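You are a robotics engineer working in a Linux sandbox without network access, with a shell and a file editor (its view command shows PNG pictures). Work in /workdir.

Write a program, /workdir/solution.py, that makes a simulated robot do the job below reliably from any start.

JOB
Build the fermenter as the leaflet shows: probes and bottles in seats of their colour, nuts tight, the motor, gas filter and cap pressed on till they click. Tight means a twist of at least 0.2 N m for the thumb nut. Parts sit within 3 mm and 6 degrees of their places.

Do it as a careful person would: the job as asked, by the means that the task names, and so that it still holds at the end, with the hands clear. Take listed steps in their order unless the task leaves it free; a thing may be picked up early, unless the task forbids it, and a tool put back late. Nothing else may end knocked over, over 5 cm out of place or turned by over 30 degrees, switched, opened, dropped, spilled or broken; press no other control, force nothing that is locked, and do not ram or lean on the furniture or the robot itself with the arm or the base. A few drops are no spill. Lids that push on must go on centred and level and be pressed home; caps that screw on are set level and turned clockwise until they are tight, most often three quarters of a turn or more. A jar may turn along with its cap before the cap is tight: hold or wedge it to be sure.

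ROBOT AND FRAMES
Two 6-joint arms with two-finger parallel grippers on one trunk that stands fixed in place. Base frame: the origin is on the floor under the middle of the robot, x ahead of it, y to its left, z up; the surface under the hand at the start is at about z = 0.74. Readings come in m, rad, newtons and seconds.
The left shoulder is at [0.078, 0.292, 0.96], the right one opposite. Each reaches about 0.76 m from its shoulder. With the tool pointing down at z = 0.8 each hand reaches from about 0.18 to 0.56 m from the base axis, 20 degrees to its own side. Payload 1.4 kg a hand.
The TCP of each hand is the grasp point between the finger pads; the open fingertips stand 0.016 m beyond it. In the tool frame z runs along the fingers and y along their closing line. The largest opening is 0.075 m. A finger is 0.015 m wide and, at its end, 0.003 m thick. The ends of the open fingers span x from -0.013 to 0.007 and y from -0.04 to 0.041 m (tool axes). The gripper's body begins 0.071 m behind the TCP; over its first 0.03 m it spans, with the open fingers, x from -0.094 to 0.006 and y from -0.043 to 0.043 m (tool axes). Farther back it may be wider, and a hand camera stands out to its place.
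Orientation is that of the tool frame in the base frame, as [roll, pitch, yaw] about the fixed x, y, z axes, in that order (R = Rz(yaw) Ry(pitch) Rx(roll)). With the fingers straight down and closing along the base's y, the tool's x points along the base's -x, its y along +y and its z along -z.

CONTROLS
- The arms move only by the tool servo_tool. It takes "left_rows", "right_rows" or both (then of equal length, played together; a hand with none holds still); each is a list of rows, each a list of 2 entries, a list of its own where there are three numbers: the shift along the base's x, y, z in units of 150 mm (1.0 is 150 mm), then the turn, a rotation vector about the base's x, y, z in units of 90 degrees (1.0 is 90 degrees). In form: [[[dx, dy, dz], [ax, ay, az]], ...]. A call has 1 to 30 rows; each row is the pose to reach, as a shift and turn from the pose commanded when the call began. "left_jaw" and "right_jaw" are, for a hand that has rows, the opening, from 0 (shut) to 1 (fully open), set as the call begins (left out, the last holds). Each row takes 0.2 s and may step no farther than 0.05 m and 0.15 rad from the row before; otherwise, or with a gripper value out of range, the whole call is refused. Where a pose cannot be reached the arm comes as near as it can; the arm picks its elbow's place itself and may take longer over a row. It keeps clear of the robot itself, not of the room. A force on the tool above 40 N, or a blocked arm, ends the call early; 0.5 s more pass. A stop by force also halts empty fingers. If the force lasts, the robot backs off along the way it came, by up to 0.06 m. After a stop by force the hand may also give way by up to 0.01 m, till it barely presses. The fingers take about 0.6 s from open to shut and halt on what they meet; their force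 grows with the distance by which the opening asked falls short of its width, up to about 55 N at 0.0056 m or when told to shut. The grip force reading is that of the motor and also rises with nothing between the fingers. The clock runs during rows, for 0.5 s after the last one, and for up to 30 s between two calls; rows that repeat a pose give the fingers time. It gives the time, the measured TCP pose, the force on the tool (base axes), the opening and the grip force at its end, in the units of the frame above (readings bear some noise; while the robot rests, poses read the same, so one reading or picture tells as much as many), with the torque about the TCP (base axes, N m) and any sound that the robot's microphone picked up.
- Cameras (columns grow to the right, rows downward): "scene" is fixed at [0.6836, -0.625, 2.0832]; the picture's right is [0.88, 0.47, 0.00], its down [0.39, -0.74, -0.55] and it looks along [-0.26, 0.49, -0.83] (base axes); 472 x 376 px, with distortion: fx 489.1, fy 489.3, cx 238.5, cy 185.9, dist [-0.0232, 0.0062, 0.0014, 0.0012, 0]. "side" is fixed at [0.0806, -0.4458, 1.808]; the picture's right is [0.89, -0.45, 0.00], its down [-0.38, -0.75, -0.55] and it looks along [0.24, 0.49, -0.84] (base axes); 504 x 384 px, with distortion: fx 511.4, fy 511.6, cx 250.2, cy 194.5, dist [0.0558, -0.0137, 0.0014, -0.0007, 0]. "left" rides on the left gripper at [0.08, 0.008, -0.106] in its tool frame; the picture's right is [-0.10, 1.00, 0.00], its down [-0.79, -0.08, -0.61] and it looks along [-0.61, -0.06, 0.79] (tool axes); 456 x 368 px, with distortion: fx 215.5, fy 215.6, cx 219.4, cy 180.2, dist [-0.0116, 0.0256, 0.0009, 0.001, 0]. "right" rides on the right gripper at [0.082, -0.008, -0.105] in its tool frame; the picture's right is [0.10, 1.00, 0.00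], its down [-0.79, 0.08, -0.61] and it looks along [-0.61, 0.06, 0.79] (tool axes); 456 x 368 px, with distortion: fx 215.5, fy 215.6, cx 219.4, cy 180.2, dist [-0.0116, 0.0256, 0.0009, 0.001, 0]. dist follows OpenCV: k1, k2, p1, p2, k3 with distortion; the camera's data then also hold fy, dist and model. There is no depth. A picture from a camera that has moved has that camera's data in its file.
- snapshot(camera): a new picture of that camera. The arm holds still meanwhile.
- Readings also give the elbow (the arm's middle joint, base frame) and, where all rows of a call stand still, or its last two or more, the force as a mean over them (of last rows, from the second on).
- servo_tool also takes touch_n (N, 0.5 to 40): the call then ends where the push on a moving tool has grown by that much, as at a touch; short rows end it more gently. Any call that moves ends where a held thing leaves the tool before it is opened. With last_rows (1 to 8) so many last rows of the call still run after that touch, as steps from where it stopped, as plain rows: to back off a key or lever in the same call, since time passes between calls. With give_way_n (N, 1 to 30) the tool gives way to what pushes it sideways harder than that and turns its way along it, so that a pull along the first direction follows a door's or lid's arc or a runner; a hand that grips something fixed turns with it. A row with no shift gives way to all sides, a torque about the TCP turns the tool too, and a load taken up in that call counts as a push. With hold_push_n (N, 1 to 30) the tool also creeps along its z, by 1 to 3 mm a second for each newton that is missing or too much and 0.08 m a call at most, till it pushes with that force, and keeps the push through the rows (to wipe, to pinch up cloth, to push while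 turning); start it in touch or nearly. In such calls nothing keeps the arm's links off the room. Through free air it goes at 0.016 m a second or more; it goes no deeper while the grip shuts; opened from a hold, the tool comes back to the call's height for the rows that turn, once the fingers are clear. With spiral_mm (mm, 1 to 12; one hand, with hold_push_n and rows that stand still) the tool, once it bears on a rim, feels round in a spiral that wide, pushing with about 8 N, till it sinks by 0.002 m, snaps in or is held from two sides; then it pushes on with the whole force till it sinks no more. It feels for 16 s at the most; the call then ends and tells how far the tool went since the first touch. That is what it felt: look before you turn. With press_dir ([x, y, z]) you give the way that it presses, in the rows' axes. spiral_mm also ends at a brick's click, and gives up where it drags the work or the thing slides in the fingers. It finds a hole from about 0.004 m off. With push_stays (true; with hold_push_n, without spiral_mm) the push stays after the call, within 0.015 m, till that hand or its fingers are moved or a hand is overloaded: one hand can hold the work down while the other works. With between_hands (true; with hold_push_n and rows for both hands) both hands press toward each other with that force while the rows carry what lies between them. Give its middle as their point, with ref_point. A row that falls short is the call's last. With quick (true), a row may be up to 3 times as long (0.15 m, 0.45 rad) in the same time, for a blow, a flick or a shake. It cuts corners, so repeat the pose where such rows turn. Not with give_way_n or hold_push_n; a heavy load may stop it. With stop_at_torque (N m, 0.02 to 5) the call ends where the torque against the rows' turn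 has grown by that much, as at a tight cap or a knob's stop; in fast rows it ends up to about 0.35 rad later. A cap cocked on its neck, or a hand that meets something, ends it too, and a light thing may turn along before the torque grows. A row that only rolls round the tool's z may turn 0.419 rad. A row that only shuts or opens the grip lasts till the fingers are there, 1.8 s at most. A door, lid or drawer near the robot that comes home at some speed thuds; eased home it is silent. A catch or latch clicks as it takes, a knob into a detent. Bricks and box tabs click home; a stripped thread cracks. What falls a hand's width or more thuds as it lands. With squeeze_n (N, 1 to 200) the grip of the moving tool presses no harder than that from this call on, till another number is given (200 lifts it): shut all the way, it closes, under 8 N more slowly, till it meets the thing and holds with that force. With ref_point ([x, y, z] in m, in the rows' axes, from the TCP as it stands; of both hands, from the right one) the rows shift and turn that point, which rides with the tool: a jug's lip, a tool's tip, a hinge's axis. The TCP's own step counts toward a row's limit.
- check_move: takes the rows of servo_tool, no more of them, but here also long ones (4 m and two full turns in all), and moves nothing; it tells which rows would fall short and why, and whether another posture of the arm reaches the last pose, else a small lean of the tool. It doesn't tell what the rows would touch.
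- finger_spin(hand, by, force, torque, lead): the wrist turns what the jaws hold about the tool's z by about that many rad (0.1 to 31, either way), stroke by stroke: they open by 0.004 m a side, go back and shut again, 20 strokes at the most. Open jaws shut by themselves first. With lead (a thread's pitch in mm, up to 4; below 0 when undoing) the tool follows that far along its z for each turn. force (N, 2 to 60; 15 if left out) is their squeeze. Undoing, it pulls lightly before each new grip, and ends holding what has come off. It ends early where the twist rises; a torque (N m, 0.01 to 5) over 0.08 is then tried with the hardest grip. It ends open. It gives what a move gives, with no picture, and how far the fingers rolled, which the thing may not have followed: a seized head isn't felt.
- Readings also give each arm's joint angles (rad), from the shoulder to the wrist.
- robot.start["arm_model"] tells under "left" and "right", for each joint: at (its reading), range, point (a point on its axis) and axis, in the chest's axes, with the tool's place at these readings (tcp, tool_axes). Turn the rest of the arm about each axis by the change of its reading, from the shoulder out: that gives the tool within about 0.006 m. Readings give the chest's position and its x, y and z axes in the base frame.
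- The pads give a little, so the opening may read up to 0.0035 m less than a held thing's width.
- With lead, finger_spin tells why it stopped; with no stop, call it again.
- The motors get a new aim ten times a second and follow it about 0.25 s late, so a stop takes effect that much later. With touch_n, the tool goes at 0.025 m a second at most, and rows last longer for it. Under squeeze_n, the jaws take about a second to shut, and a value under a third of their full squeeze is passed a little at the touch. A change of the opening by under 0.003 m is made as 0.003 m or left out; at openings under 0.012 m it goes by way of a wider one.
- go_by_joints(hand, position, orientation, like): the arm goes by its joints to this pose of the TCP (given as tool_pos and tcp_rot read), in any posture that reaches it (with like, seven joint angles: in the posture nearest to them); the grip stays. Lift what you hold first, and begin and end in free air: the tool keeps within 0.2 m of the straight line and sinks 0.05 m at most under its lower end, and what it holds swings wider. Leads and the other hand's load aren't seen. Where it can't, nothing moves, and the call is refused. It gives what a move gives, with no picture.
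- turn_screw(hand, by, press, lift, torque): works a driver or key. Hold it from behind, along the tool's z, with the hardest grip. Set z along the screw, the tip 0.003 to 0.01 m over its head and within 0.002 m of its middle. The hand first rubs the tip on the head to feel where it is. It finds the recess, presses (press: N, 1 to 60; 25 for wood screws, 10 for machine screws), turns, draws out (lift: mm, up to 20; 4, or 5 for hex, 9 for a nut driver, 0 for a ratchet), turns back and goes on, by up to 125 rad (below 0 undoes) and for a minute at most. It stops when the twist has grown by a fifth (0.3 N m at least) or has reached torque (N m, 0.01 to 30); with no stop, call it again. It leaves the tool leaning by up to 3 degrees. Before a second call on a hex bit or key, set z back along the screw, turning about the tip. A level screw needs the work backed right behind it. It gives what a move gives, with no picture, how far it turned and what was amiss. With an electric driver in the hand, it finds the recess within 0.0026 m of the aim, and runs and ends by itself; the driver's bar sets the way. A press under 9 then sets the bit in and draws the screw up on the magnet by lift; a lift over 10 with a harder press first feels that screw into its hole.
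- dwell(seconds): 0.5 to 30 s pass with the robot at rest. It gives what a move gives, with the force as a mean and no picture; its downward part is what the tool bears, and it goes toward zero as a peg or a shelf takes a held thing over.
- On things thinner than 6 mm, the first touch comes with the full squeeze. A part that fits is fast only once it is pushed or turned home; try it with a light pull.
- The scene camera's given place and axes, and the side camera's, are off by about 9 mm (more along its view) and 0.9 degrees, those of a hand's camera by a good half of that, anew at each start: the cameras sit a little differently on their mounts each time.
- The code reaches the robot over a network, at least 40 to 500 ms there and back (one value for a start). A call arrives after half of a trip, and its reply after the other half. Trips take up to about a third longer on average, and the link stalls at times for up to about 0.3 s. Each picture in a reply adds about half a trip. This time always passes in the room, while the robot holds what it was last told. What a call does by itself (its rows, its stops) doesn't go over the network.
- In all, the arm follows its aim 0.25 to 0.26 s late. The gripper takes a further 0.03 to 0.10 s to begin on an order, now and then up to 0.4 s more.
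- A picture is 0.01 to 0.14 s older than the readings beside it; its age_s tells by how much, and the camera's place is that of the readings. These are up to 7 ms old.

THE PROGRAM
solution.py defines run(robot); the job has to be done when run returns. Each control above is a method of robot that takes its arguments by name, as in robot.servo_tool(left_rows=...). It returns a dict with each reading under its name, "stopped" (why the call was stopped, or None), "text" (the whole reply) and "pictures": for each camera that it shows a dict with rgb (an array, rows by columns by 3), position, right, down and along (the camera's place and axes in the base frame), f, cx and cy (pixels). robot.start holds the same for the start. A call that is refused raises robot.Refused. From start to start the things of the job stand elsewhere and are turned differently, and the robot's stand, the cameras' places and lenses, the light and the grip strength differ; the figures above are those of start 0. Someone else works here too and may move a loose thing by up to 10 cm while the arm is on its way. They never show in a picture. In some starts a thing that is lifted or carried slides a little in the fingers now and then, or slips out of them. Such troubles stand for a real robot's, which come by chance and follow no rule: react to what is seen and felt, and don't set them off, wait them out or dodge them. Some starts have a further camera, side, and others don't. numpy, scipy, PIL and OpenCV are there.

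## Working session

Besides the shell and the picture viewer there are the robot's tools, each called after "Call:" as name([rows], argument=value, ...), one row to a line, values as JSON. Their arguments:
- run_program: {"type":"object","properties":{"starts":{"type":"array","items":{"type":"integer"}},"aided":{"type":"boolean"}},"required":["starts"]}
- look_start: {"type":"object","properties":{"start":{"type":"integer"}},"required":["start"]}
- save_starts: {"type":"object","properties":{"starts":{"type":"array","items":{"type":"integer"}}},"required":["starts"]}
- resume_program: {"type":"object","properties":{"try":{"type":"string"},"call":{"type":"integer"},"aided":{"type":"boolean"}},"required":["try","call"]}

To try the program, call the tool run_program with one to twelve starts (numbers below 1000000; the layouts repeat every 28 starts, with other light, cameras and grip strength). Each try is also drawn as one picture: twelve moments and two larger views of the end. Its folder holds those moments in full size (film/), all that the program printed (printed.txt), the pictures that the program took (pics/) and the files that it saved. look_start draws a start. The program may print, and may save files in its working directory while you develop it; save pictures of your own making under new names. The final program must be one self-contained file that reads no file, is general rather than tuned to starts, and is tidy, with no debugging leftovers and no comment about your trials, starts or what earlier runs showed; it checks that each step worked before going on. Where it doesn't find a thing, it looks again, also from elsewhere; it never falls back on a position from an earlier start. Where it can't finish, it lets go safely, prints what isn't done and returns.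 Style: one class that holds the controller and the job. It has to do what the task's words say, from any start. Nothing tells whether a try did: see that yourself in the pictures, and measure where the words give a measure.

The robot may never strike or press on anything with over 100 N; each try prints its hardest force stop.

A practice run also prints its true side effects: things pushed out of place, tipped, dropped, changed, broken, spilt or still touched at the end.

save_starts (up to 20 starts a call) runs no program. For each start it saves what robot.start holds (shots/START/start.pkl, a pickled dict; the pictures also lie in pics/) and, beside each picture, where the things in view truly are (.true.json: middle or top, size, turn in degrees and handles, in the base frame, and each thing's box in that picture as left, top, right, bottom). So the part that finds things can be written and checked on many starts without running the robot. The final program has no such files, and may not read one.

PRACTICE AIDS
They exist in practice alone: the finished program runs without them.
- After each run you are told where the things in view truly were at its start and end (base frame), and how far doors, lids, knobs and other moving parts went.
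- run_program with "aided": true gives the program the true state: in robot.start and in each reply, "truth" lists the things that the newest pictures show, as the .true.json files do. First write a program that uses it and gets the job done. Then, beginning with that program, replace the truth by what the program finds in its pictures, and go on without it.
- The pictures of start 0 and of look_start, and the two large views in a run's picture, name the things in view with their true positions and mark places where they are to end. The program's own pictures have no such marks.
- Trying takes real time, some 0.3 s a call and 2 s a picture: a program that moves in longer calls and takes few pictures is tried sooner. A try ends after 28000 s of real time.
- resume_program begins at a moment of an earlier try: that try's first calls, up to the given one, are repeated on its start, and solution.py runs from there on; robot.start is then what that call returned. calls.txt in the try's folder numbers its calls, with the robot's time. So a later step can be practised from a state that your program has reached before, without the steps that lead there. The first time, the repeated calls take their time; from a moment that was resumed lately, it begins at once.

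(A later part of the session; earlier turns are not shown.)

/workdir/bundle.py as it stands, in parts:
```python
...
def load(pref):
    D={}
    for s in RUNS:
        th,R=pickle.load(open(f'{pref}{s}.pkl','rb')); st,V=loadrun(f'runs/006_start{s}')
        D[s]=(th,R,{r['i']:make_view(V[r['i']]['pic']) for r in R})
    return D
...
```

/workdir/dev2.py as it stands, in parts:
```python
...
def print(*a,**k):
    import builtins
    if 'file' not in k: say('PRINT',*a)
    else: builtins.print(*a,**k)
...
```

View /workdir/runs/040_start1043/film.png

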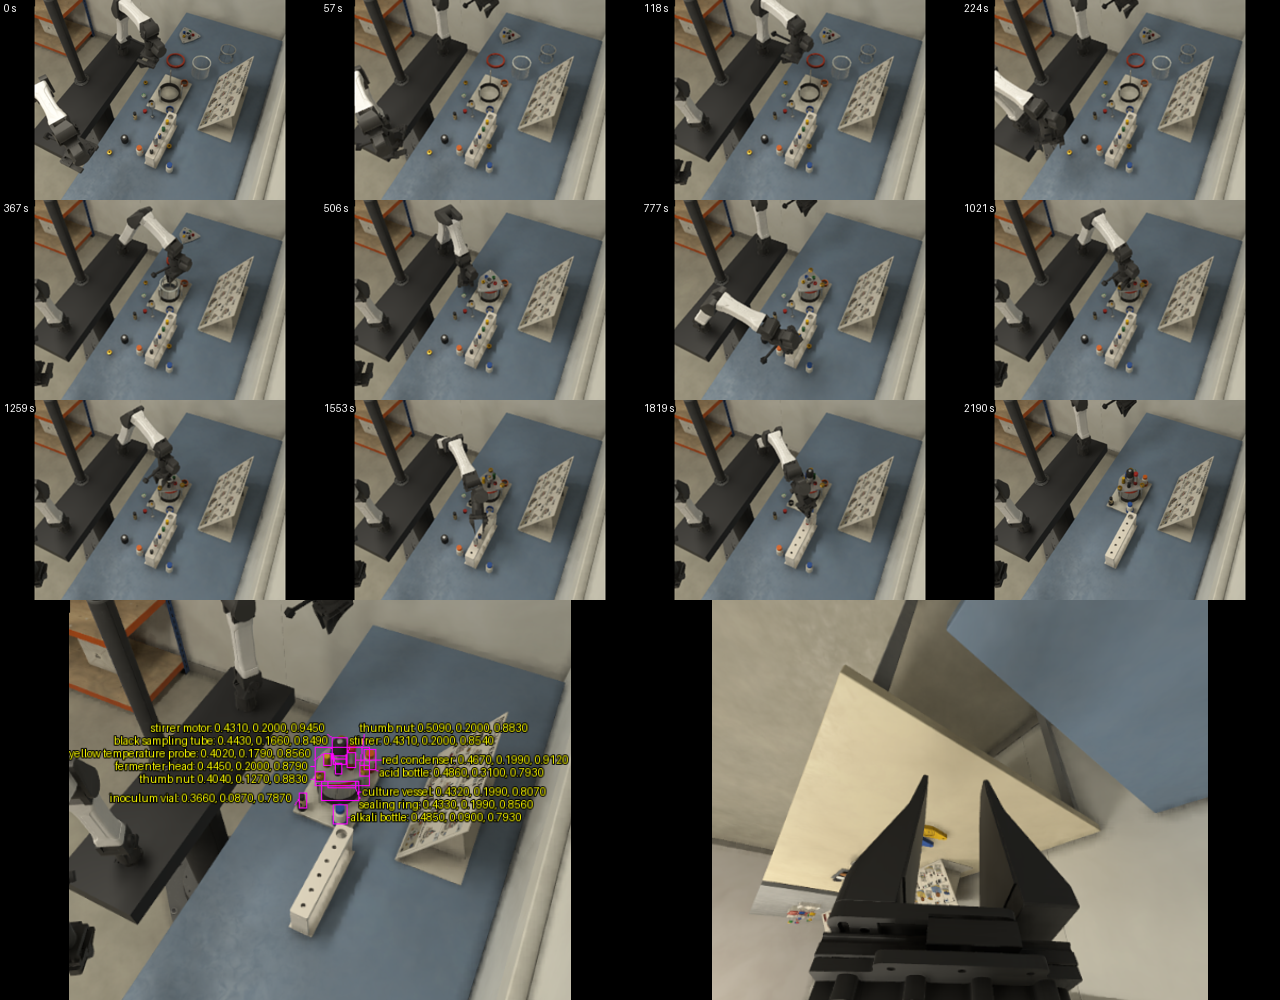

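```bash
cd /workdir && ls runs | tail -15 && ls runs/040_start1043/film && cat pv.py && md5sum solution.py && cat src/*.py | md5sum
```

```text
039_start1033
039_start1034
039_start1035
040_start1036
040_start1037
040_start1038
040_start1039
040_start1040
040_start1041
040_start1042
040_start1043
040_start1044
040_start1045
040_start1046
040_start1047
00_0s.png
01_57s.png
02_118s.png
03_224s.png
04_367s.png
05_506s.png
06_777s.png
07_1021s.png
08_1259s.png
09_1553s.png
10_1819s.png
11_2190s.png
"""pv.py run/start n1,n2,... cols scale [x0 y0 x1 y1]"""
import sys,glob,cv2,numpy as np
r,s=sys.argv[1].split('/'); ns=eval('['+sys.argv[2]+']'); cols=int(sys.argv[3]); sc=float(sys.argv[4]); box=list(map(int,sys.argv[5:9])) or [0,0,456,368]
ims=[]
for n in ns:
    f=glob.glob(f'runs/{r}_start{s}/pics/{n:03d}_*.png')[0]; im=cv2.imread(f)[box[1]:box[3],box[0]:box[2]]
    im=cv2.resize(im,None,fx=sc,fy=sc,interpolation=cv2.INTER_CUBIC); cv2.putText(im,f.split('/')[-1][:5],(4,18),0,.6,(0,255,255),2); ims.append(im)
while len(ims)%cols: ims.append(0*ims[0])
cv2.imwrite('v/a.png',np.vstack([np.hstack(ims[i:i+cols]) for i in range(0,len(ims),cols)]))
0e9f2895042cf75e4e5da5eb254912ca  solution.py
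0e9f2895042cf75e4e5da5eb254912ca  -
```

```bash
cd /workdir && for d in runs/040_start*; do echo $d; cat $d/printed.txt; grep -c -i click $d/calls.txt; ls $d/pics/*.png | sort -V | tail -3; done; tail -20 runs/040_start1043/calls.txt
```

```text
runs/040_start1036
vessel: stopped in row 6 (left hand): the held thing left the tool; the commanded pose is now the measured one
nut: it is not where it was
The fermenter is built.
0
runs/040_start1036/pics/913_left.png
runs/040_start1036/pics/917_left.png
runs/040_start1036/pics/927_left.png
runs/040_start1037
The fermenter is built.
0
runs/040_start1037/pics/897_right.png
runs/040_start1037/pics/901_right.png
runs/040_start1037/pics/910_right.png
runs/040_start1038
The fermenter is built.
0
runs/040_start1038/pics/974_right.png
runs/040_start1038/pics/977_right.png
runs/040_start1038/pics/987_right.png
runs/040_start1039
The fermenter is built.
0
runs/040_start1039/pics/842_right.png
runs/040_start1039/pics/845_right.png
runs/040_start1039/pics/858_right.png
runs/040_start1040
head: stopped in row 13 (left hand): the held thing left the tool; the commanded pose is now the measured one
The fermenter is built.
0
runs/040_start1040/pics/897_right.png
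runs/040_start1040/pics/901_right.png
runs/040_start1040/pics/911_right.png
runs/040_start1041
nut: stopped in row 5 (left hand): the held thing left the tool; the commanded pose is now the measured one
nut: it is out of reach
nut: stopped in row 5 (right hand): the held thing left the tool; the commanded pose is now the measured one
The fermenter is built.
0
runs/040_start1041/pics/1000_right.png
runs/040_start1041/pics/1003_right.png
runs/040_start1041/pics/1011_right.png
runs/040_start1042
acid bottle: it can't be put there as it is held
The fermenter is built.
0
runs/040_start1042/pics/878_right.png
runs/040_start1042/pics/881_right.png
runs/040_start1042/pics/893_right.png
runs/040_start1043
condenser: stopped in row 4 (right hand): the held thing left the tool; the commanded pose is now the measured one
condenser: the fingers missed it
The fermenter is built.
0
runs/040_start1043/pics/1109_left.png
runs/040_start1043/pics/1114_left.png
runs/040_start1043/pics/1124_left.png
runs/040_start1044
ring: it is not where it was
acid bottle: it does not show in the fingers as it should
The fermenter is built.
0
runs/040_start1044/pics/979_right.png
runs/040_start1044/pics/982_right.png
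runs/040_start1044/pics/993_right.png
runs/040_start1045
cage: it rolls between the fingers
The fermenter is built.
0
runs/040_start1045/pics/879_left.png
runs/040_start1045/pics/883_left.png
runs/040_start1045/pics/895_left.png
runs/040_start1046
The fermenter is built.
0
runs/040_start1046/pics/915_right.png
runs/040_start1046/pics/919_right.png
runs/040_start1046/pics/935_right.png
runs/040_start1047
The fermenter is built.
0
runs/040_start1047/pics/940_right.png
runs/040_start1047/pics/943_right.png
runs/040_start1047/pics/952_right.png
1047 2157.6 s servo_tool
1048 2158.9 s servo_tool
1049 2160.2 s servo_tool
1050 2161.5 s servo_tool
1051 2161.7 s snapshot
1052 2163.5 s servo_tool
1053 2164.8 s servo_tool
1054 2166.1 s servo_tool
1055 2168.0 s servo_tool
1056 2169.8 s servo_tool
1057 2171.3 s servo_tool
1058 2172.2 s servo_tool
1059 2173.7 s servo_tool
1060 2175.8 s servo_tool
1061 2175.9 s snapshot
1062 2177.9 s servo_tool
1063 2180.3 s servo_tool
1064 2181.2 s go_by_joints
1065 2185.6 s servo_tool
1066 2189.7 s servo_tool
```

```bash
cd /workdir && cat > endm.py <<'EOF'
import sys,glob,cv2,numpy as np,re
run=sys.argv[1]; k=int(sys.argv[2]) if len(sys.argv)>2 else 1
ims=[]
for d in sorted(glob.glob(f'runs/{run}_start*')):
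    fs=sorted(glob.glob(d+'/pics/*.png'),key=lambda f:int(f.split('/')[-1].split('_')[0]))
    im=cv2.imread(fs[-k]); im=cv2.resize(im,(456,368))
    cv2.putText(im,d[-4:]+' '+fs[-k].split('/')[-1][:6],(4,18),0,.6,(0,255,255),2); ims.append(im)
while len(ims)%4: ims.append(0*ims[0])
cv2.imwrite('v/end.png',np.vstack([np.hstack(ims[i:i+4]) for i in range(0,len(ims),4)]))
EOF
python endm.py 040 1; python -c "
import cv2;print(cv2.imread('runs/040_start1043/film/11_2190s.png').shape, cv2.imread('runs/040_start1043/film.png').shape)"; ls runs/040_start1043
```

```text
(400, 640, 3) (1000, 1280, 3)
calls.txt
film
film.png
pics
printed.txt
solution.py
```

View /workdir/v/end.png

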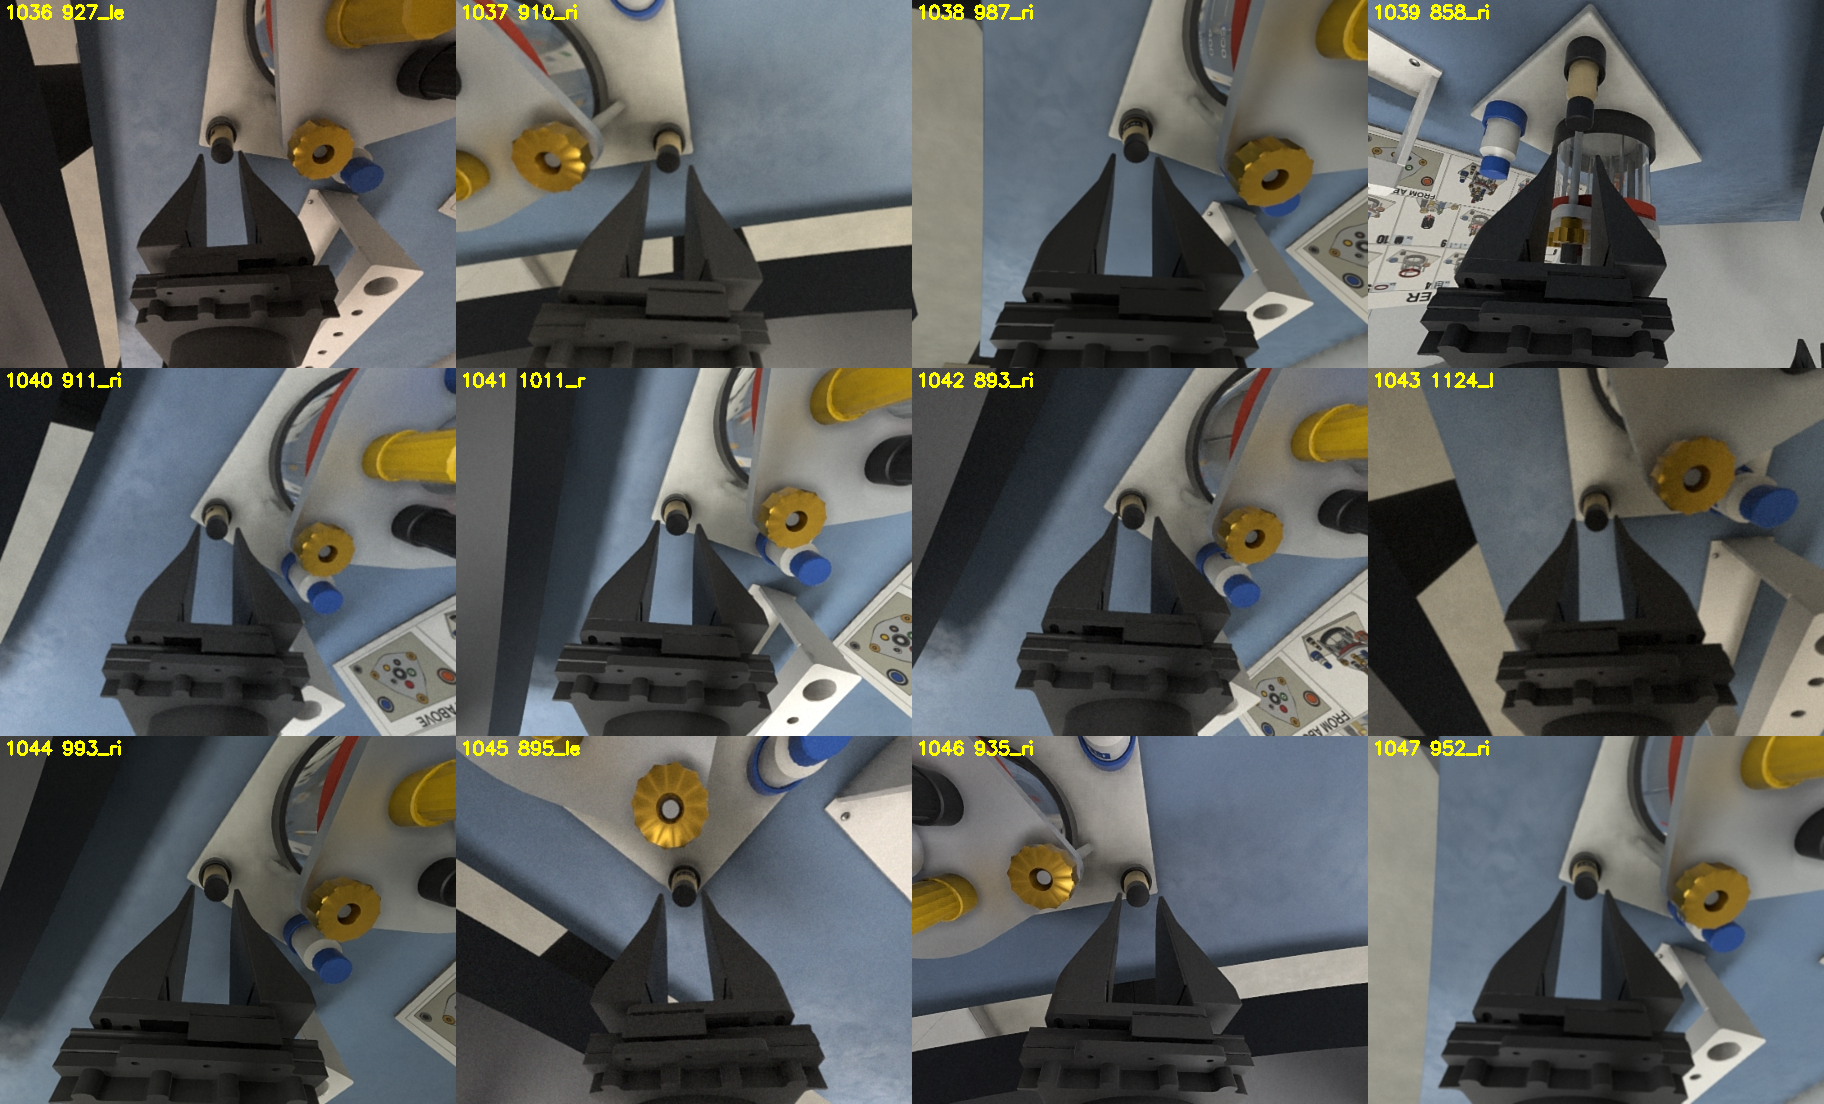

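```bash
cd /workdir && cat > endf.py <<'EOF'
import sys,glob,cv2,numpy as np,re
run=sys.argv[1]
ims=[]
for d in sorted(glob.glob(f'runs/{run}_start*')):
    f=sorted(glob.glob(d+'/film/11_*.png'))[0]
    im=cv2.imread(f)
    cv2.putText(im,d[-4:],(4,18),0,.6,(0,255,255),2); ims.append(im)
while len(ims)%3: ims.append(0*ims[0])
cv2.imwrite('v/endf.png',np.vstack([np.hstack(ims[i:i+3]) for i in range(0,len(ims),3)]))
EOF
python endf.py 040; grep -n "click" solution.py | head -30
```

```text
871:         rolls=False, loose=False, clicks=False):
886:    loose, clicks: whether it has to be centred in a wide seat, and whether it has to click.
891:                  keyed=keyed, reversible=reversible, sways=sways, rolls=rolls, loose=loose, clicks=clicks,
915:    step("motor", "stirrer", (0, 0, 134), [(0, 144)], 42, 39.5, weight=1.0, clicks=True, lies=[0, -90]),
917:    step("cap", "condenser", (0, 0, 89.4), [(0, 100)], 16, 23.7, clicks=True, lies=[0, -90]),
918:    step("filter", "green tube", (0, 0, 135.7), [(0, 146)], 21, 26, clicks=True, lies=[22, 0, -42]),
983:        self.clicked, self.whim, self.snags = False, 0, []
1064:        self.clicked |= any(sound in str(reply.get("heard")) for sound in ("snap", "click"))
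1852:        berth.spin, self.clicked = SPINS[(self.spin_costs(arm, berth) + 4 * swings).argmin()], False
1921:        """Takes the held part all the way down. Returns whether it got there, and clicked if it should."""
1923:        drop, loose, clicks = (part.drop, part.loose, part.clicks) if berth.home else (0, False, False)
1932:        self.press(arm, FIRM_PUSH if clicks else LIGHT_PUSH if berth.gates else 1.5)
1933:        return self.clicked if clicks else self.place_in(berth, thing)[2] < berth.allowance
1936:        """Pushes the held part straight down, harder each time, up to a force or a click. The soft arm has to
1939:            if not self.clicked:
2170:                thing.placed = self.sits_home(thing) and not thing.part.clicks
2179:            if thing.placed and not thing.part.clicks and not thing.part.drop:
```

View /workdir/v/endf.png

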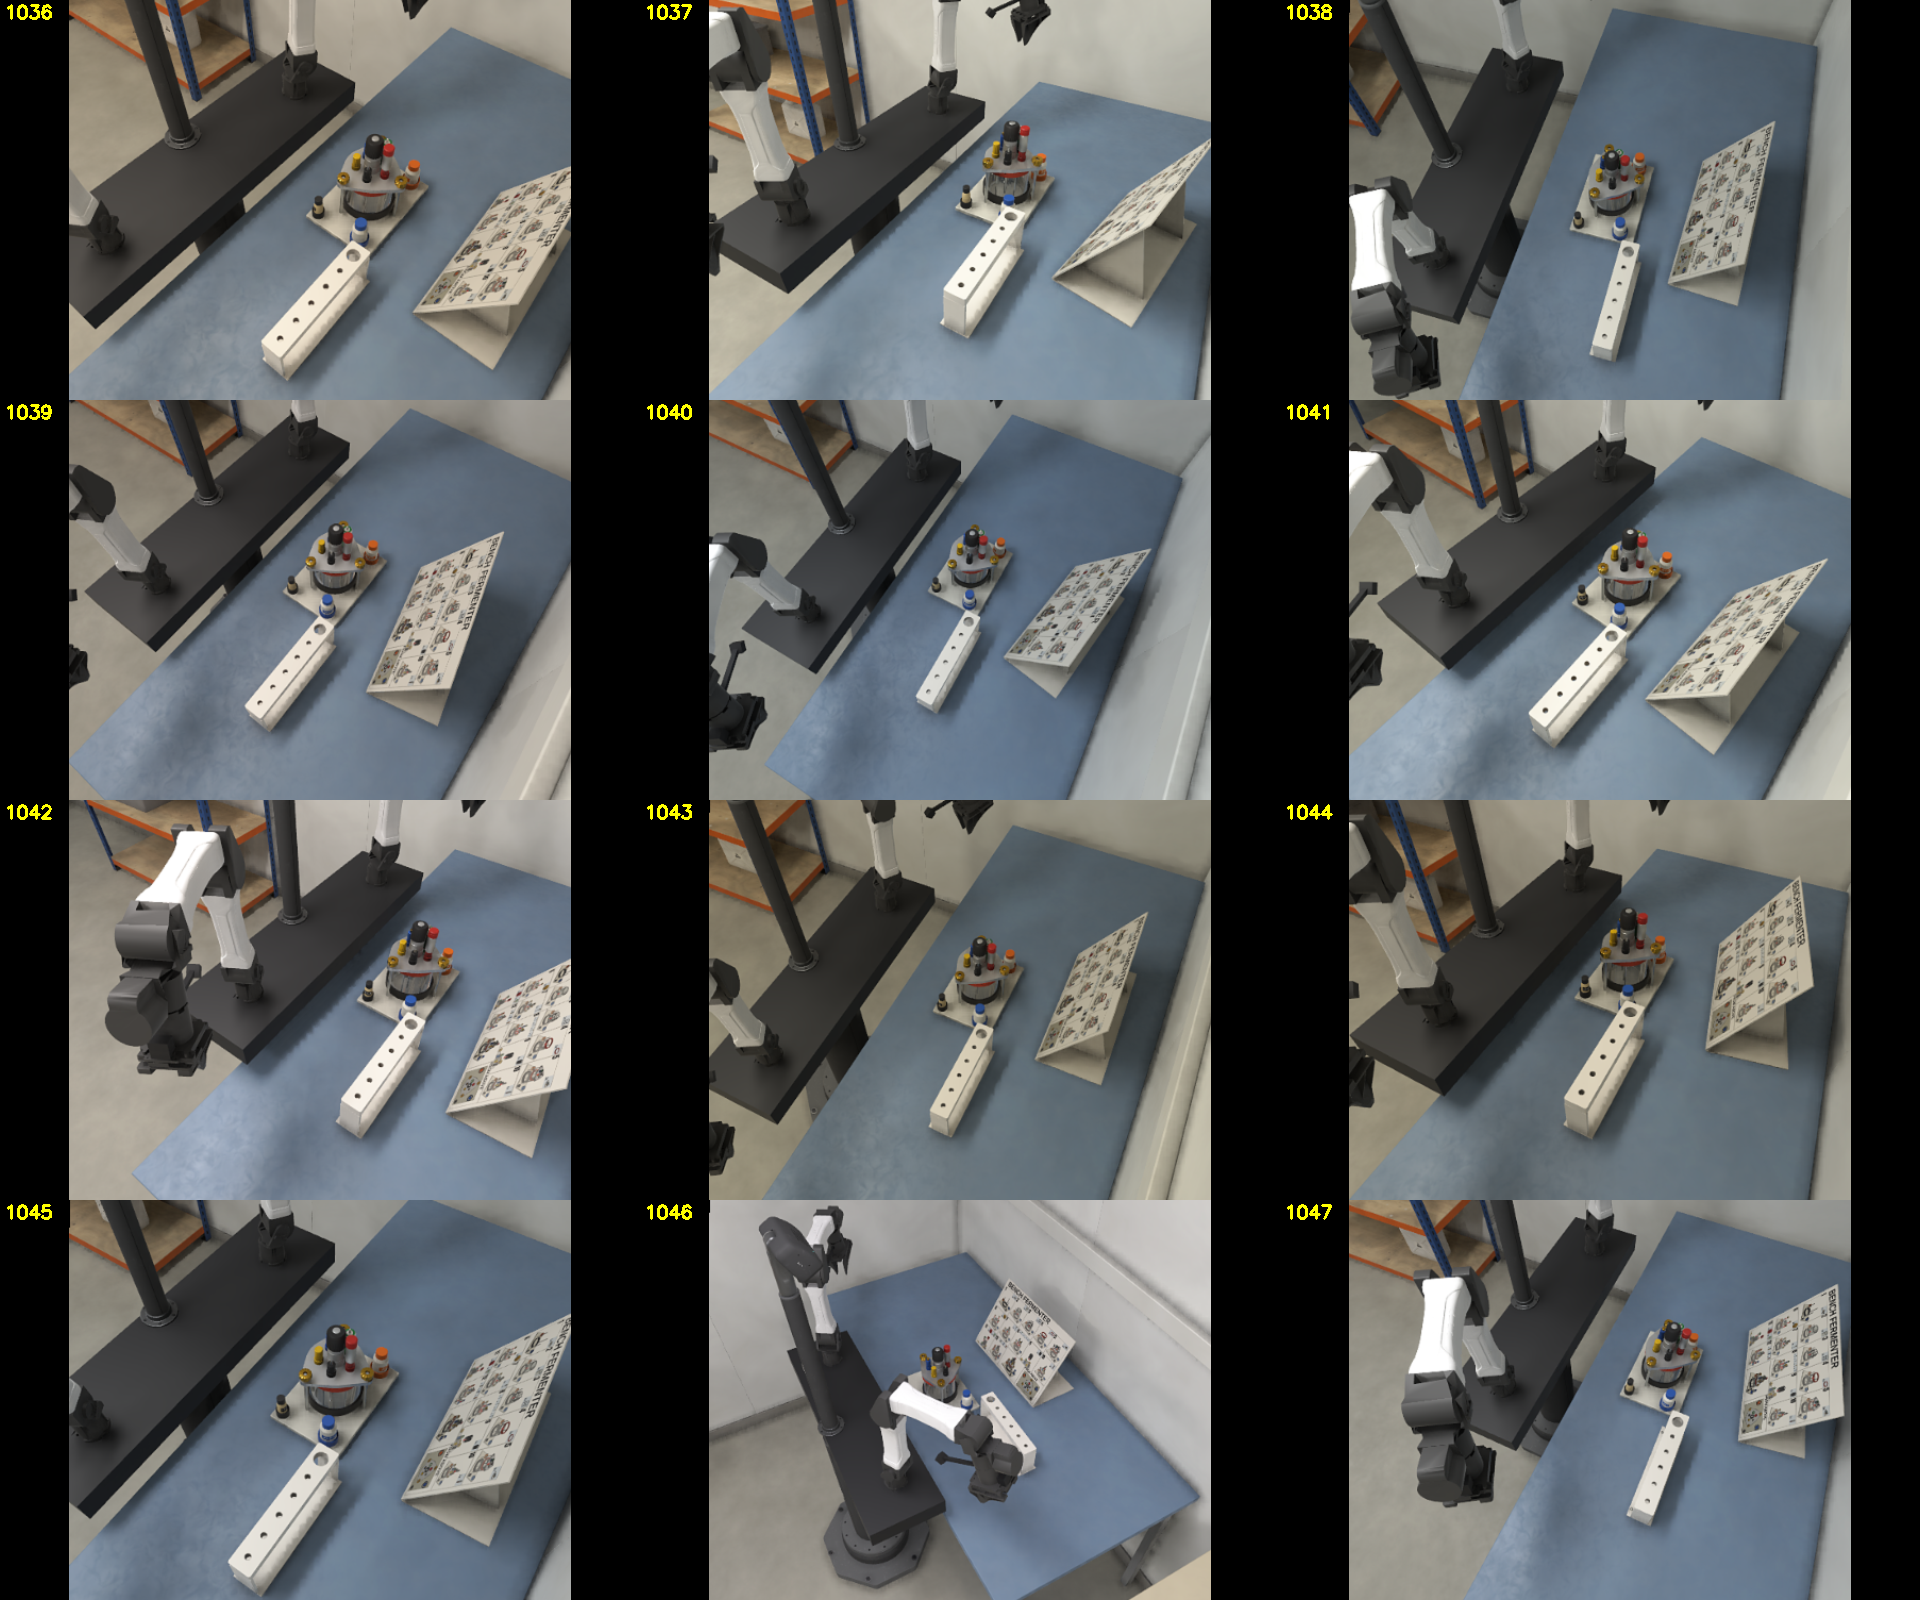

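```bash
cd /workdir && md5sum solution.py runs/040_start1043/solution.py && sed -n 895,930p solution.py && sed -n 2150,2244p solution.py
```

```text
0e9f2895042cf75e4e5da5eb254912ca  solution.py
0e9f2895042cf75e4e5da5eb254912ca  runs/040_start1043/solution.py
def probe_step(name, paint, collar, pinch, slope, width=17.6, **others):
    return step(name, "head", (*PORTS[paint], PORT_TOP - collar), [(0, PORT_TOP)], pinch, width, tilts=(-20, 55),
                hangs=collar, lies=[slope], **others)


LEAFLET = [
    step("vessel", "base", (0, 0, DECK), [(0, 41)], 98, 6, wall=55.5, tilts=(-10, 40), weight=3.6, lies=[0],
         clear=POST_TOP, aim=0.8, loose=True),
    step("cage", "vessel", (0, 0, 5), [(0, 105)], 86.5, 5.5, wall=46.8, tilts=(-10, 55), weight=0.6, lies=[0],
         drop=27.5, release=4, aim=1.2, reversible=True, rolls=True, loose=True),
    step("ring", "vessel", (0, 0, 93), [(0, 101)], 17, 11, wall=57.4, tilts=(-10, 35)),
    step("head", "base", (0, 0, 123.8), [(0, POST_TOP)], 30, 37.7, tilts=(0, 35), weight=3.3, spare=4.5, release=4.5,
         aim=0.5, keyed=True),
    *[step("nut", "base", (*post, 141.4), [(0, POST_TOP)], 18, 27, lies=[35, 0, -90]) for post in POSTS],
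    step("stirrer", "head", (0, 0, BOSS_TOP - 112.4), [(0, BOSS_TOP), (96.5, BOSS_TOP)], 129, 36, weight=0.8,
         hangs=112.4, lies=[4], aim=0.4),
    probe_step("yellow probe", "yellow", 90.5, 115, 4),
    probe_step("green tube", "green", 106.4, 132, 2.3, foot=17),
    probe_step("black tube", "black", 108.4, 128, 3),
    probe_step("blue probe", "blue", 100.5, 128, 2.2),
    step("motor", "stirrer", (0, 0, 134), [(0, 144)], 42, 39.5, weight=1.0, clicks=True, lies=[0, -90]),
    probe_step("condenser", "red", 24.3, 103, 0, width=11.8, spare=6.5, sways=True),
    step("cap", "condenser", (0, 0, 89.4), [(0, 100)], 16, 23.7, clicks=True, lies=[0, -90]),
    step("filter", "green tube", (0, 0, 135.7), [(0, 146)], 21, 26, clicks=True, lies=[22, 0, -42]),
    step("acid bottle", "base", (*SEATS["orange"], DECK), [(0, 34.1)], 74.5, 27, weight=0.5, lies=[0]),
    step("alkali bottle", "base", (*SEATS["blue"], DECK), [(0, 34.1)], 74.5, 27, weight=0.5, lies=[0]),
    step("vial", "base", (*SEATS["black"], DECK), [(0, 34.1)], 62, 19.5, lies=[0]),
]
SQUEEZE, LIGHT_PUSH, FIRM_PUSH = 40, 3.5, 29
SPREAD_IN_CAGE = 69 * MM
THREAD_PITCH, THREAD_LENGTH = 1.25 * MM, 7.6 * MM
TIGHT_TWIST, SLIPPING_TWIST = 0.4, 0.3
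SEARCH_ORDER = ["base", "rack", "leaflet", "condenser", "yellow probe", "green tube", "blue probe", "black tube",
                "ring", "head", "vessel", "cage", "acid bottle", "alkali bottle", "motor", "stirrer", "vial", "filter",
                "cap", "nut"]

        for spin in (pairs.argmin(), pairs.argmin() - len(SPINS) // 4):
            side, tilt = np.unravel_index(costs[..., spin].argmin(), costs.shape[:2])
            arm, hold = self.arms[side], hinge(UP, SPINS[spin]) @ holds[tilt]
            self.travel(arm, raised(frame_of(berth) @ hold, 45 * MM))
            self.set_jaws(arm, narrow)
            self.look(arm)
            self.descend(arm, frame_of(berth) @ hold, MM)
            self.look(arm)
            self.steer(arm, lambda tool: aside_and_above(tool, frame_of(berth) @ hold)[:2], 0.4 * MM)
            self.set_jaws(arm, FULL_OPENING, 10)
            spread = arm.opening
            self.set_jaws(arm, narrow)
            self.slide(arm, raised(frame_of(arm.tool), 45 * MM), free=False)
            require(abs(spread - SPREAD_IN_CAGE) < 5.5 * MM, "the fingers do not feel it around them")
        self.attach(cage, berth.parent, berth.local, doubt(0.7, 5))

    def bring_home(self, thing):
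        for _ in range(6):
            if thing.doubted or not thing.known:
                self.search(thing)
                thing.placed = self.sits_home(thing) and not thing.part.clicks
            if thing.placed:
                return
            move = self.plan(thing)
            if np.isfinite(move.cost):
                self.carry(thing, move)
            else:
                require(thing.name == "nut" and abs(frame_of(thing)[2, 2]) > 0.9, "no arm can bring it to its place")
                self.fish(thing)
            if thing.placed and not thing.part.clicks and not thing.part.drop:
                self.check_seat(thing)
        require(thing.placed, "it does not sit in its place")

    def fit(self, thing):
        self.bring_home(thing)
        if thing.name == "vessel":  # Its glass shows poorly, but it can only stand flat inside its ring.
            thing.play = doubt((1.5, 1.5, 0.6), 1)
            self.attach(thing, self.base, pose(thing.part.seat), thing.play)
        if thing.name == "cage":
            self.centre(thing)
        if thing.name == "nut":
            self.run_down(thing)
            nuts = [other for other in self.parts if other.name == "nut"]
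            if thing is nuts[-1]:
                self.tighten(nuts)
        thing.done = True

    def prepare(self):
        for arm in self.arms:
            tool = frame_of(arm.tool)
            if tool[2, 3] < 0.98:
                self.slide(arm, raised(tool, 0.99 - tool[2, 3]), 25 * MM)
        for arm in self.arms:
            self.calibrate(arm)
        self.locate(self.rack)
        self.locate(self.leaflet)
        self.survey(self.things, frame_of(self.base)[:3, 3], (0.33, 0.62), 6, 20)

    def assemble(self):
        for thing in self.parts:
            if thing.name in ("vessel", "head") and not thing.done:
                for other in self.parts[self.parts.index(thing) + 1:]:
                    if other.known and other.parent is self.base:
                        self.persist(other, self.set_aside)
            self.persist(thing, self.fit)

    def retire(self):
        """Puts down whatever is still held and takes both hands clear."""
        for arm in sorted(self.arms, key=lambda arm: not arm.held):
            for _ in range(3):
                with contextlib.suppress(*self.troubles):
                    if arm.held and self.is_gripped(arm, arm.held):
                        self.stow(arm)
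            with contextlib.suppress(*self.troubles):
                if arm.held:
                    self.lose(arm.held)
                    arm.held = None
                if not arm.parked:
                    self.withdraw(arm)
                    self.park(arm)

    def build(self):
        try:
            self.prepare()
            self.assemble()
        except self.troubles as trouble:
            print(f"Stopped: {trouble}")
        self.retire()
        undone = [thing.name for thing in self.parts if not thing.done]
        print("Not done: " + ", ".join(undone) if undone else "The fermenter is built.")


def run(robot):
    Builder(robot).build()
```

```bash
cd /workdir && ls runs/040_start1043/pics | sort -n | tail -70 | tr '\n' ' '; f=$(ls runs/040_start1043/pics/*.json | tail -1); echo; echo $f; cat $f | head -c 900
```

```text
922_left.json 922_left.png 925_left.json 925_left.png 930_left.json 930_left.png 938_left.json 938_left.png 957_right.json 957_right.png 959_left.json 959_left.png 967_left.json 967_left.png 970_left.json 970_left.png 974_right.json 974_right.png 980_left.json 980_left.png 985_left.json 985_left.png 987_left.json 987_left.png 989_left.json 989_left.png 1003_left.json 1003_left.png 1006_left.json 1006_left.png 1011_left.json 1011_left.png 1014_left.json 1014_left.png 1016_left.json 1016_left.png 1027_left.json 1027_left.png 1032_left.json 1032_left.png 1037_left.json 1037_left.png 1040_left.json 1040_left.png 1044_left.json 1044_left.png 1052_left.json 1052_left.png 1056_right.json 1056_right.png 1062_right.json 1062_right.png 1065_right.json 1065_right.png 1069_right.json 1069_right.png 1082_right.json 1082_right.png 1095_right.json 1095_right.png 1102_left.json 1102_left.png 1107_left.json 1107_left.png 1109_left.json 1109_left.png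 1114_left.json 1114_left.png 1124_left.json 1124_left.png 
runs/040_start1043/pics/989_left.json
{"position": [0.3749, 0.2305, 1.0808], "right": [0.3223, 0.9466, -0.0094], "down": [0.6394, -0.2103, 0.7396], "along": [0.6982, -0.2443, -0.6729], "f": 215.5, "cx": 219.4, "cy": 180.2, "fy": 215.6, "dist": [-0.0116, 0.0256, 0.0009, 0.001, 0], "model": "radial", "age_s": 0.091}
```

```bash
cd /workdir && ls shots | sort -n | tr '\n' ' '; ls shots/7 shots/7/pics; python - <<'EOF'
import json,glob
f=glob.glob('shots/7/pics/*scene*.true.json')[0]
d=json.load(open(f)); print(type(d)); print(json.dumps(d)[:1500])
EOF
```

```text
0 1 2 3 4 5 6 7 8 9 10 11 12 13 14 15 16 17 18 19 20 21 22 23 24 25 26 27 28 29 30 31 32 33 34 35 36 37 38 39 shots/7:
pics
start.pkl

shots/7/pics:
000_left.json
000_left.png
000_left.true.json
000_right.json
000_right.png
000_right.true.json
000_scene.json
000_scene.png
000_scene.true.json
000_side.json
000_side.png
000_side.true.json
<class 'dict'>
{"time_s": 0.0, "things": [{"name": "culture vessel", "centre": [0.539, 0.449, 0.792], "size": [0.116, 0.116, 0.105], "yaw": -122.0, "tilt": 0, "foot_top_z": [0.74, 0.845], "box": [326, 106, 370, 155]}, {"name": "baffle cage", "centre": [0.653, 0.65, 0.784], "size": [0.102, 0.102, 0.088], "yaw": 149.0, "tilt": 0, "foot_top_z": [0.74, 0.828], "box": [379, 93, 416, 132]}, {"name": "sealing ring", "centre": [0.353, 0.476, 0.748], "size": [0.126, 0.126, 0.016], "yaw": -104.0, "tilt": 0, "foot_top_z": [0.74, 0.756], "box": [274, 113, 312, 137]}, {"name": "fermenter head", "centre": [0.347, 0.749, 0.755], "size": [0.173, 0.155, 0.03], "yaw": -71.0, "tilt": 0, "foot_top_z": [0.74, 0.77], "handles": [[0.334, 0.744, 0.764]], "box": [296, 79, 337, 103]}, {"name": "stirrer", "centre": [0.409, 0.016, 0.812], "size": [0.036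, 0.036, 0.144], "yaw": 19.0, "tilt": 0, "foot_top_z": [0.74, 0.884], "box": [243, 171, 258, 219]}, {"name": "blue acidity probe", "centre": [0.531, -0.138, 0.83], "size": [0.018, 0.018, 0.14], "yaw": -90.0, "tilt": 0, "foot_top_z": [0.76, 0.9], "box": [270, 224, 279, 272]}, {"name": "yellow temperature probe", "centre": [0.531, -0.048, 0.83], "size": [0.018, 0.018, 0.12], "yaw": -90.0, "tilt": 0, "foot_top_z": [0.77, 0.89], "box": [285, 200, 294, 216]}, {"name": "black sampling tube", "centre": [0.531, -0.228, 0.823], "size": [0.018, 0.018, 0.142], "yaw": -90.0, "tilt": 0, "foot_top_z": [0.752, 0.894], "box": [250, 258, 260, 275]}, {"name": "green gas tube", "centre": 
```

```bash
cd /workdir && cat > endt.py <<'EOF'
"""endt.py run dx dy z half : latest hand picture of each try that shows the point B+(dx,dy), z"""
import sys,glob,cv2,json,numpy as np
run=sys.argv[1]; dx,dy,z,half=map(float,sys.argv[2:6])
def base(s):
    for f in glob.glob(f'shots/{s%28}/pics/*.true.json')+glob.glob(f'shots/{s%28+28}/pics/*.true.json'):
        for t in json.load(open(f))['things']:
            if t['name'].startswith('yellow'): return np.array(t['centre'][:2])+(-.1,.248)
            if t['name'].startswith('blue acid'): return np.array(t['centre'][:2])+(-.1,.338)
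ims=[]
for d in sorted(glob.glob(f'runs/{run}_start*')):
    s=int(d.split('start')[-1]); p=np.r_[base(s)+(dx,dy),z]
    fs=sorted(glob.glob(d+'/pics/*.png'),key=lambda f:-int(f.split('/')[-1].split('_')[0]))
    for k,f in enumerate(fs):
        c=json.load(open(f[:-3]+'json')); v=p-c['position']; D=v@c['along']
        if not .08<D<.5: continue
        u=c['cx']+c['f']*(v@c['right'])/D; w=c['cy']+c['f']*(v@c['down'])/D
        if 25<u<430 and 15<w<340 and (w<150 or abs(u-219)>45+(w-150)*.7): break
    r=half*c['f']/D; sc=220/r
    im=cv2.warpAffine(cv2.imread(f),np.array([[sc,0,220-sc*u],[0,sc,220-sc*w]]),(440,440),flags=cv2.INTER_CUBIC)
    cv2.putText(im,f'{s} {f.split("/")[-1][:6]} -{k}',(4,18),0,.6,(0,255,255),2); ims.append(im)
while len(ims)%4: ims.append(0*ims[0])
cv2.imwrite('v/endt.png',np.vstack([np.hstack(ims[i:i+4]) for i in range(0,len(ims),4)]))
EOF
python endt.py 040 0.011 0.034 0.935 0.1
```

```text
(no output)
```

View /workdir/v/endt.png

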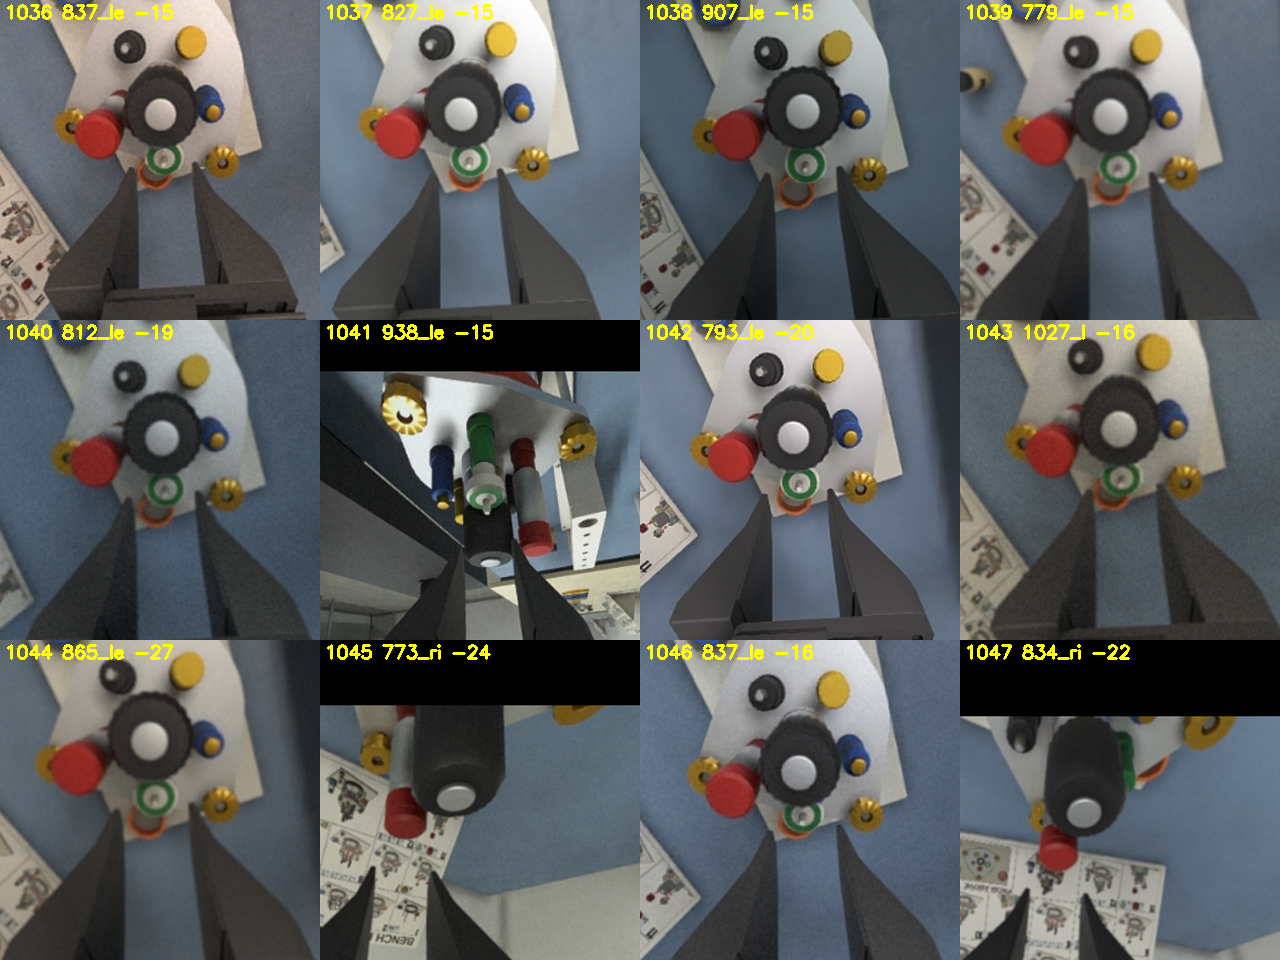

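```bash
cd /workdir && sed -i "s/if not .08<D<.5: continue/if not .08<D<.5 or c['position'][2]<.97: continue/" endt.py && sed -i "s/sc=220\/r/sc=160\/r/; s/220-sc/160-sc/g; s/(440,440)/(320,320)/" endt.py && python endt.py 040 0.011 0.034 0.935 0.1
```

```text
(no output)
```

View /workdir/v/endt.png

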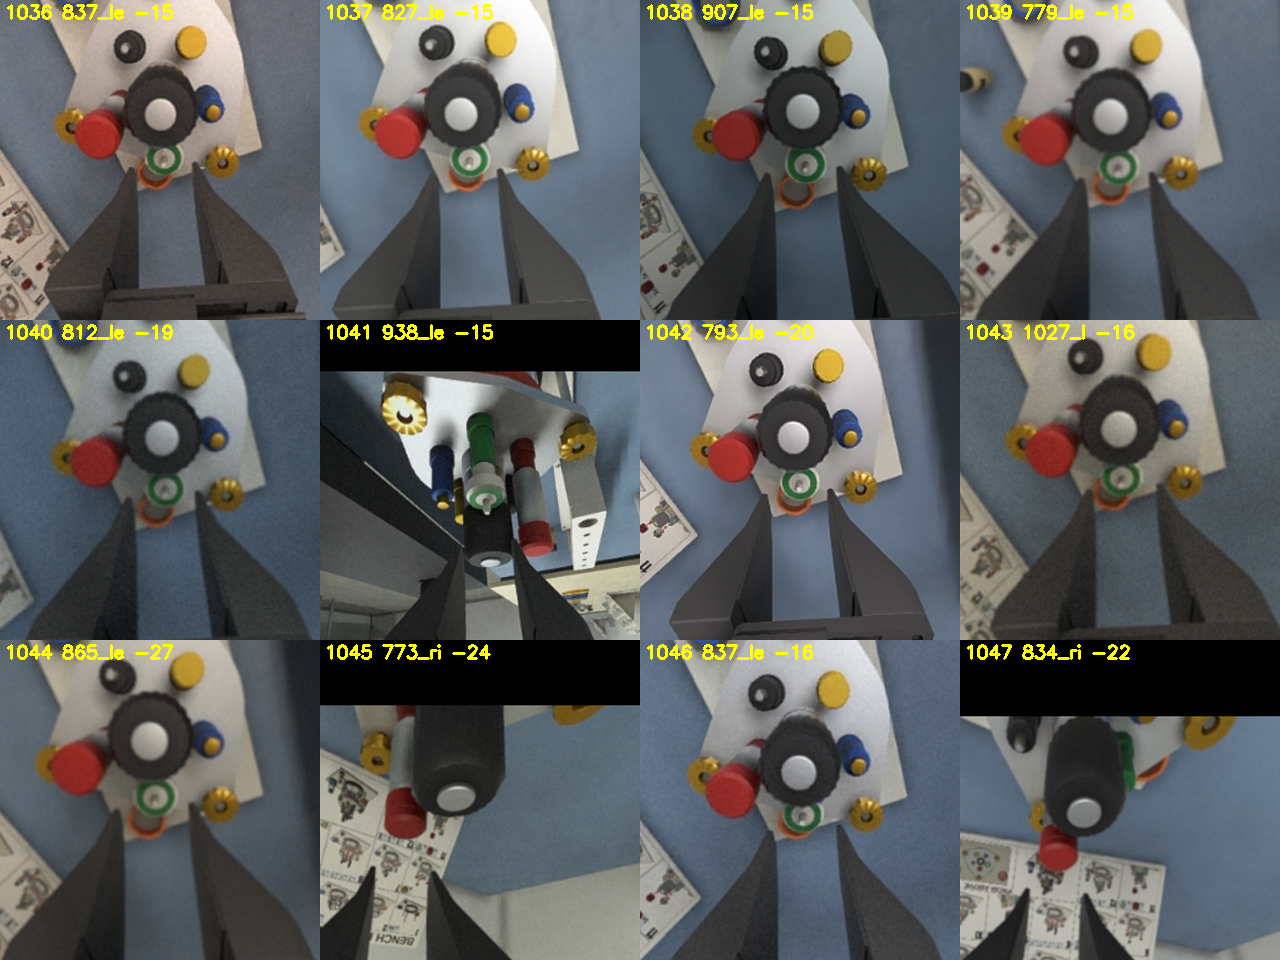

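```bash
cd /workdir && python - <<'EOF'
import glob,cv2,numpy as np
rows=[]
for s,ks in ((1045,(17,16,15)),(1047,(17,16,15))):
    fs=sorted(glob.glob(f'runs/040_start{s}/pics/*.png'),key=lambda f:-int(f.split('/')[-1].split('_')[0]))
    r=[]
    for k in ks:
        im=cv2.imread(fs[k]); cv2.putText(im,f'{s} {fs[k].split("/")[-1][:6]}',(4,18),0,.6,(0,255,255),2); r.append(im)
    rows.append(np.hstack(r))
cv2.imwrite('v/a.png',np.vstack(rows))
EOF
```

```text
(no output)
```

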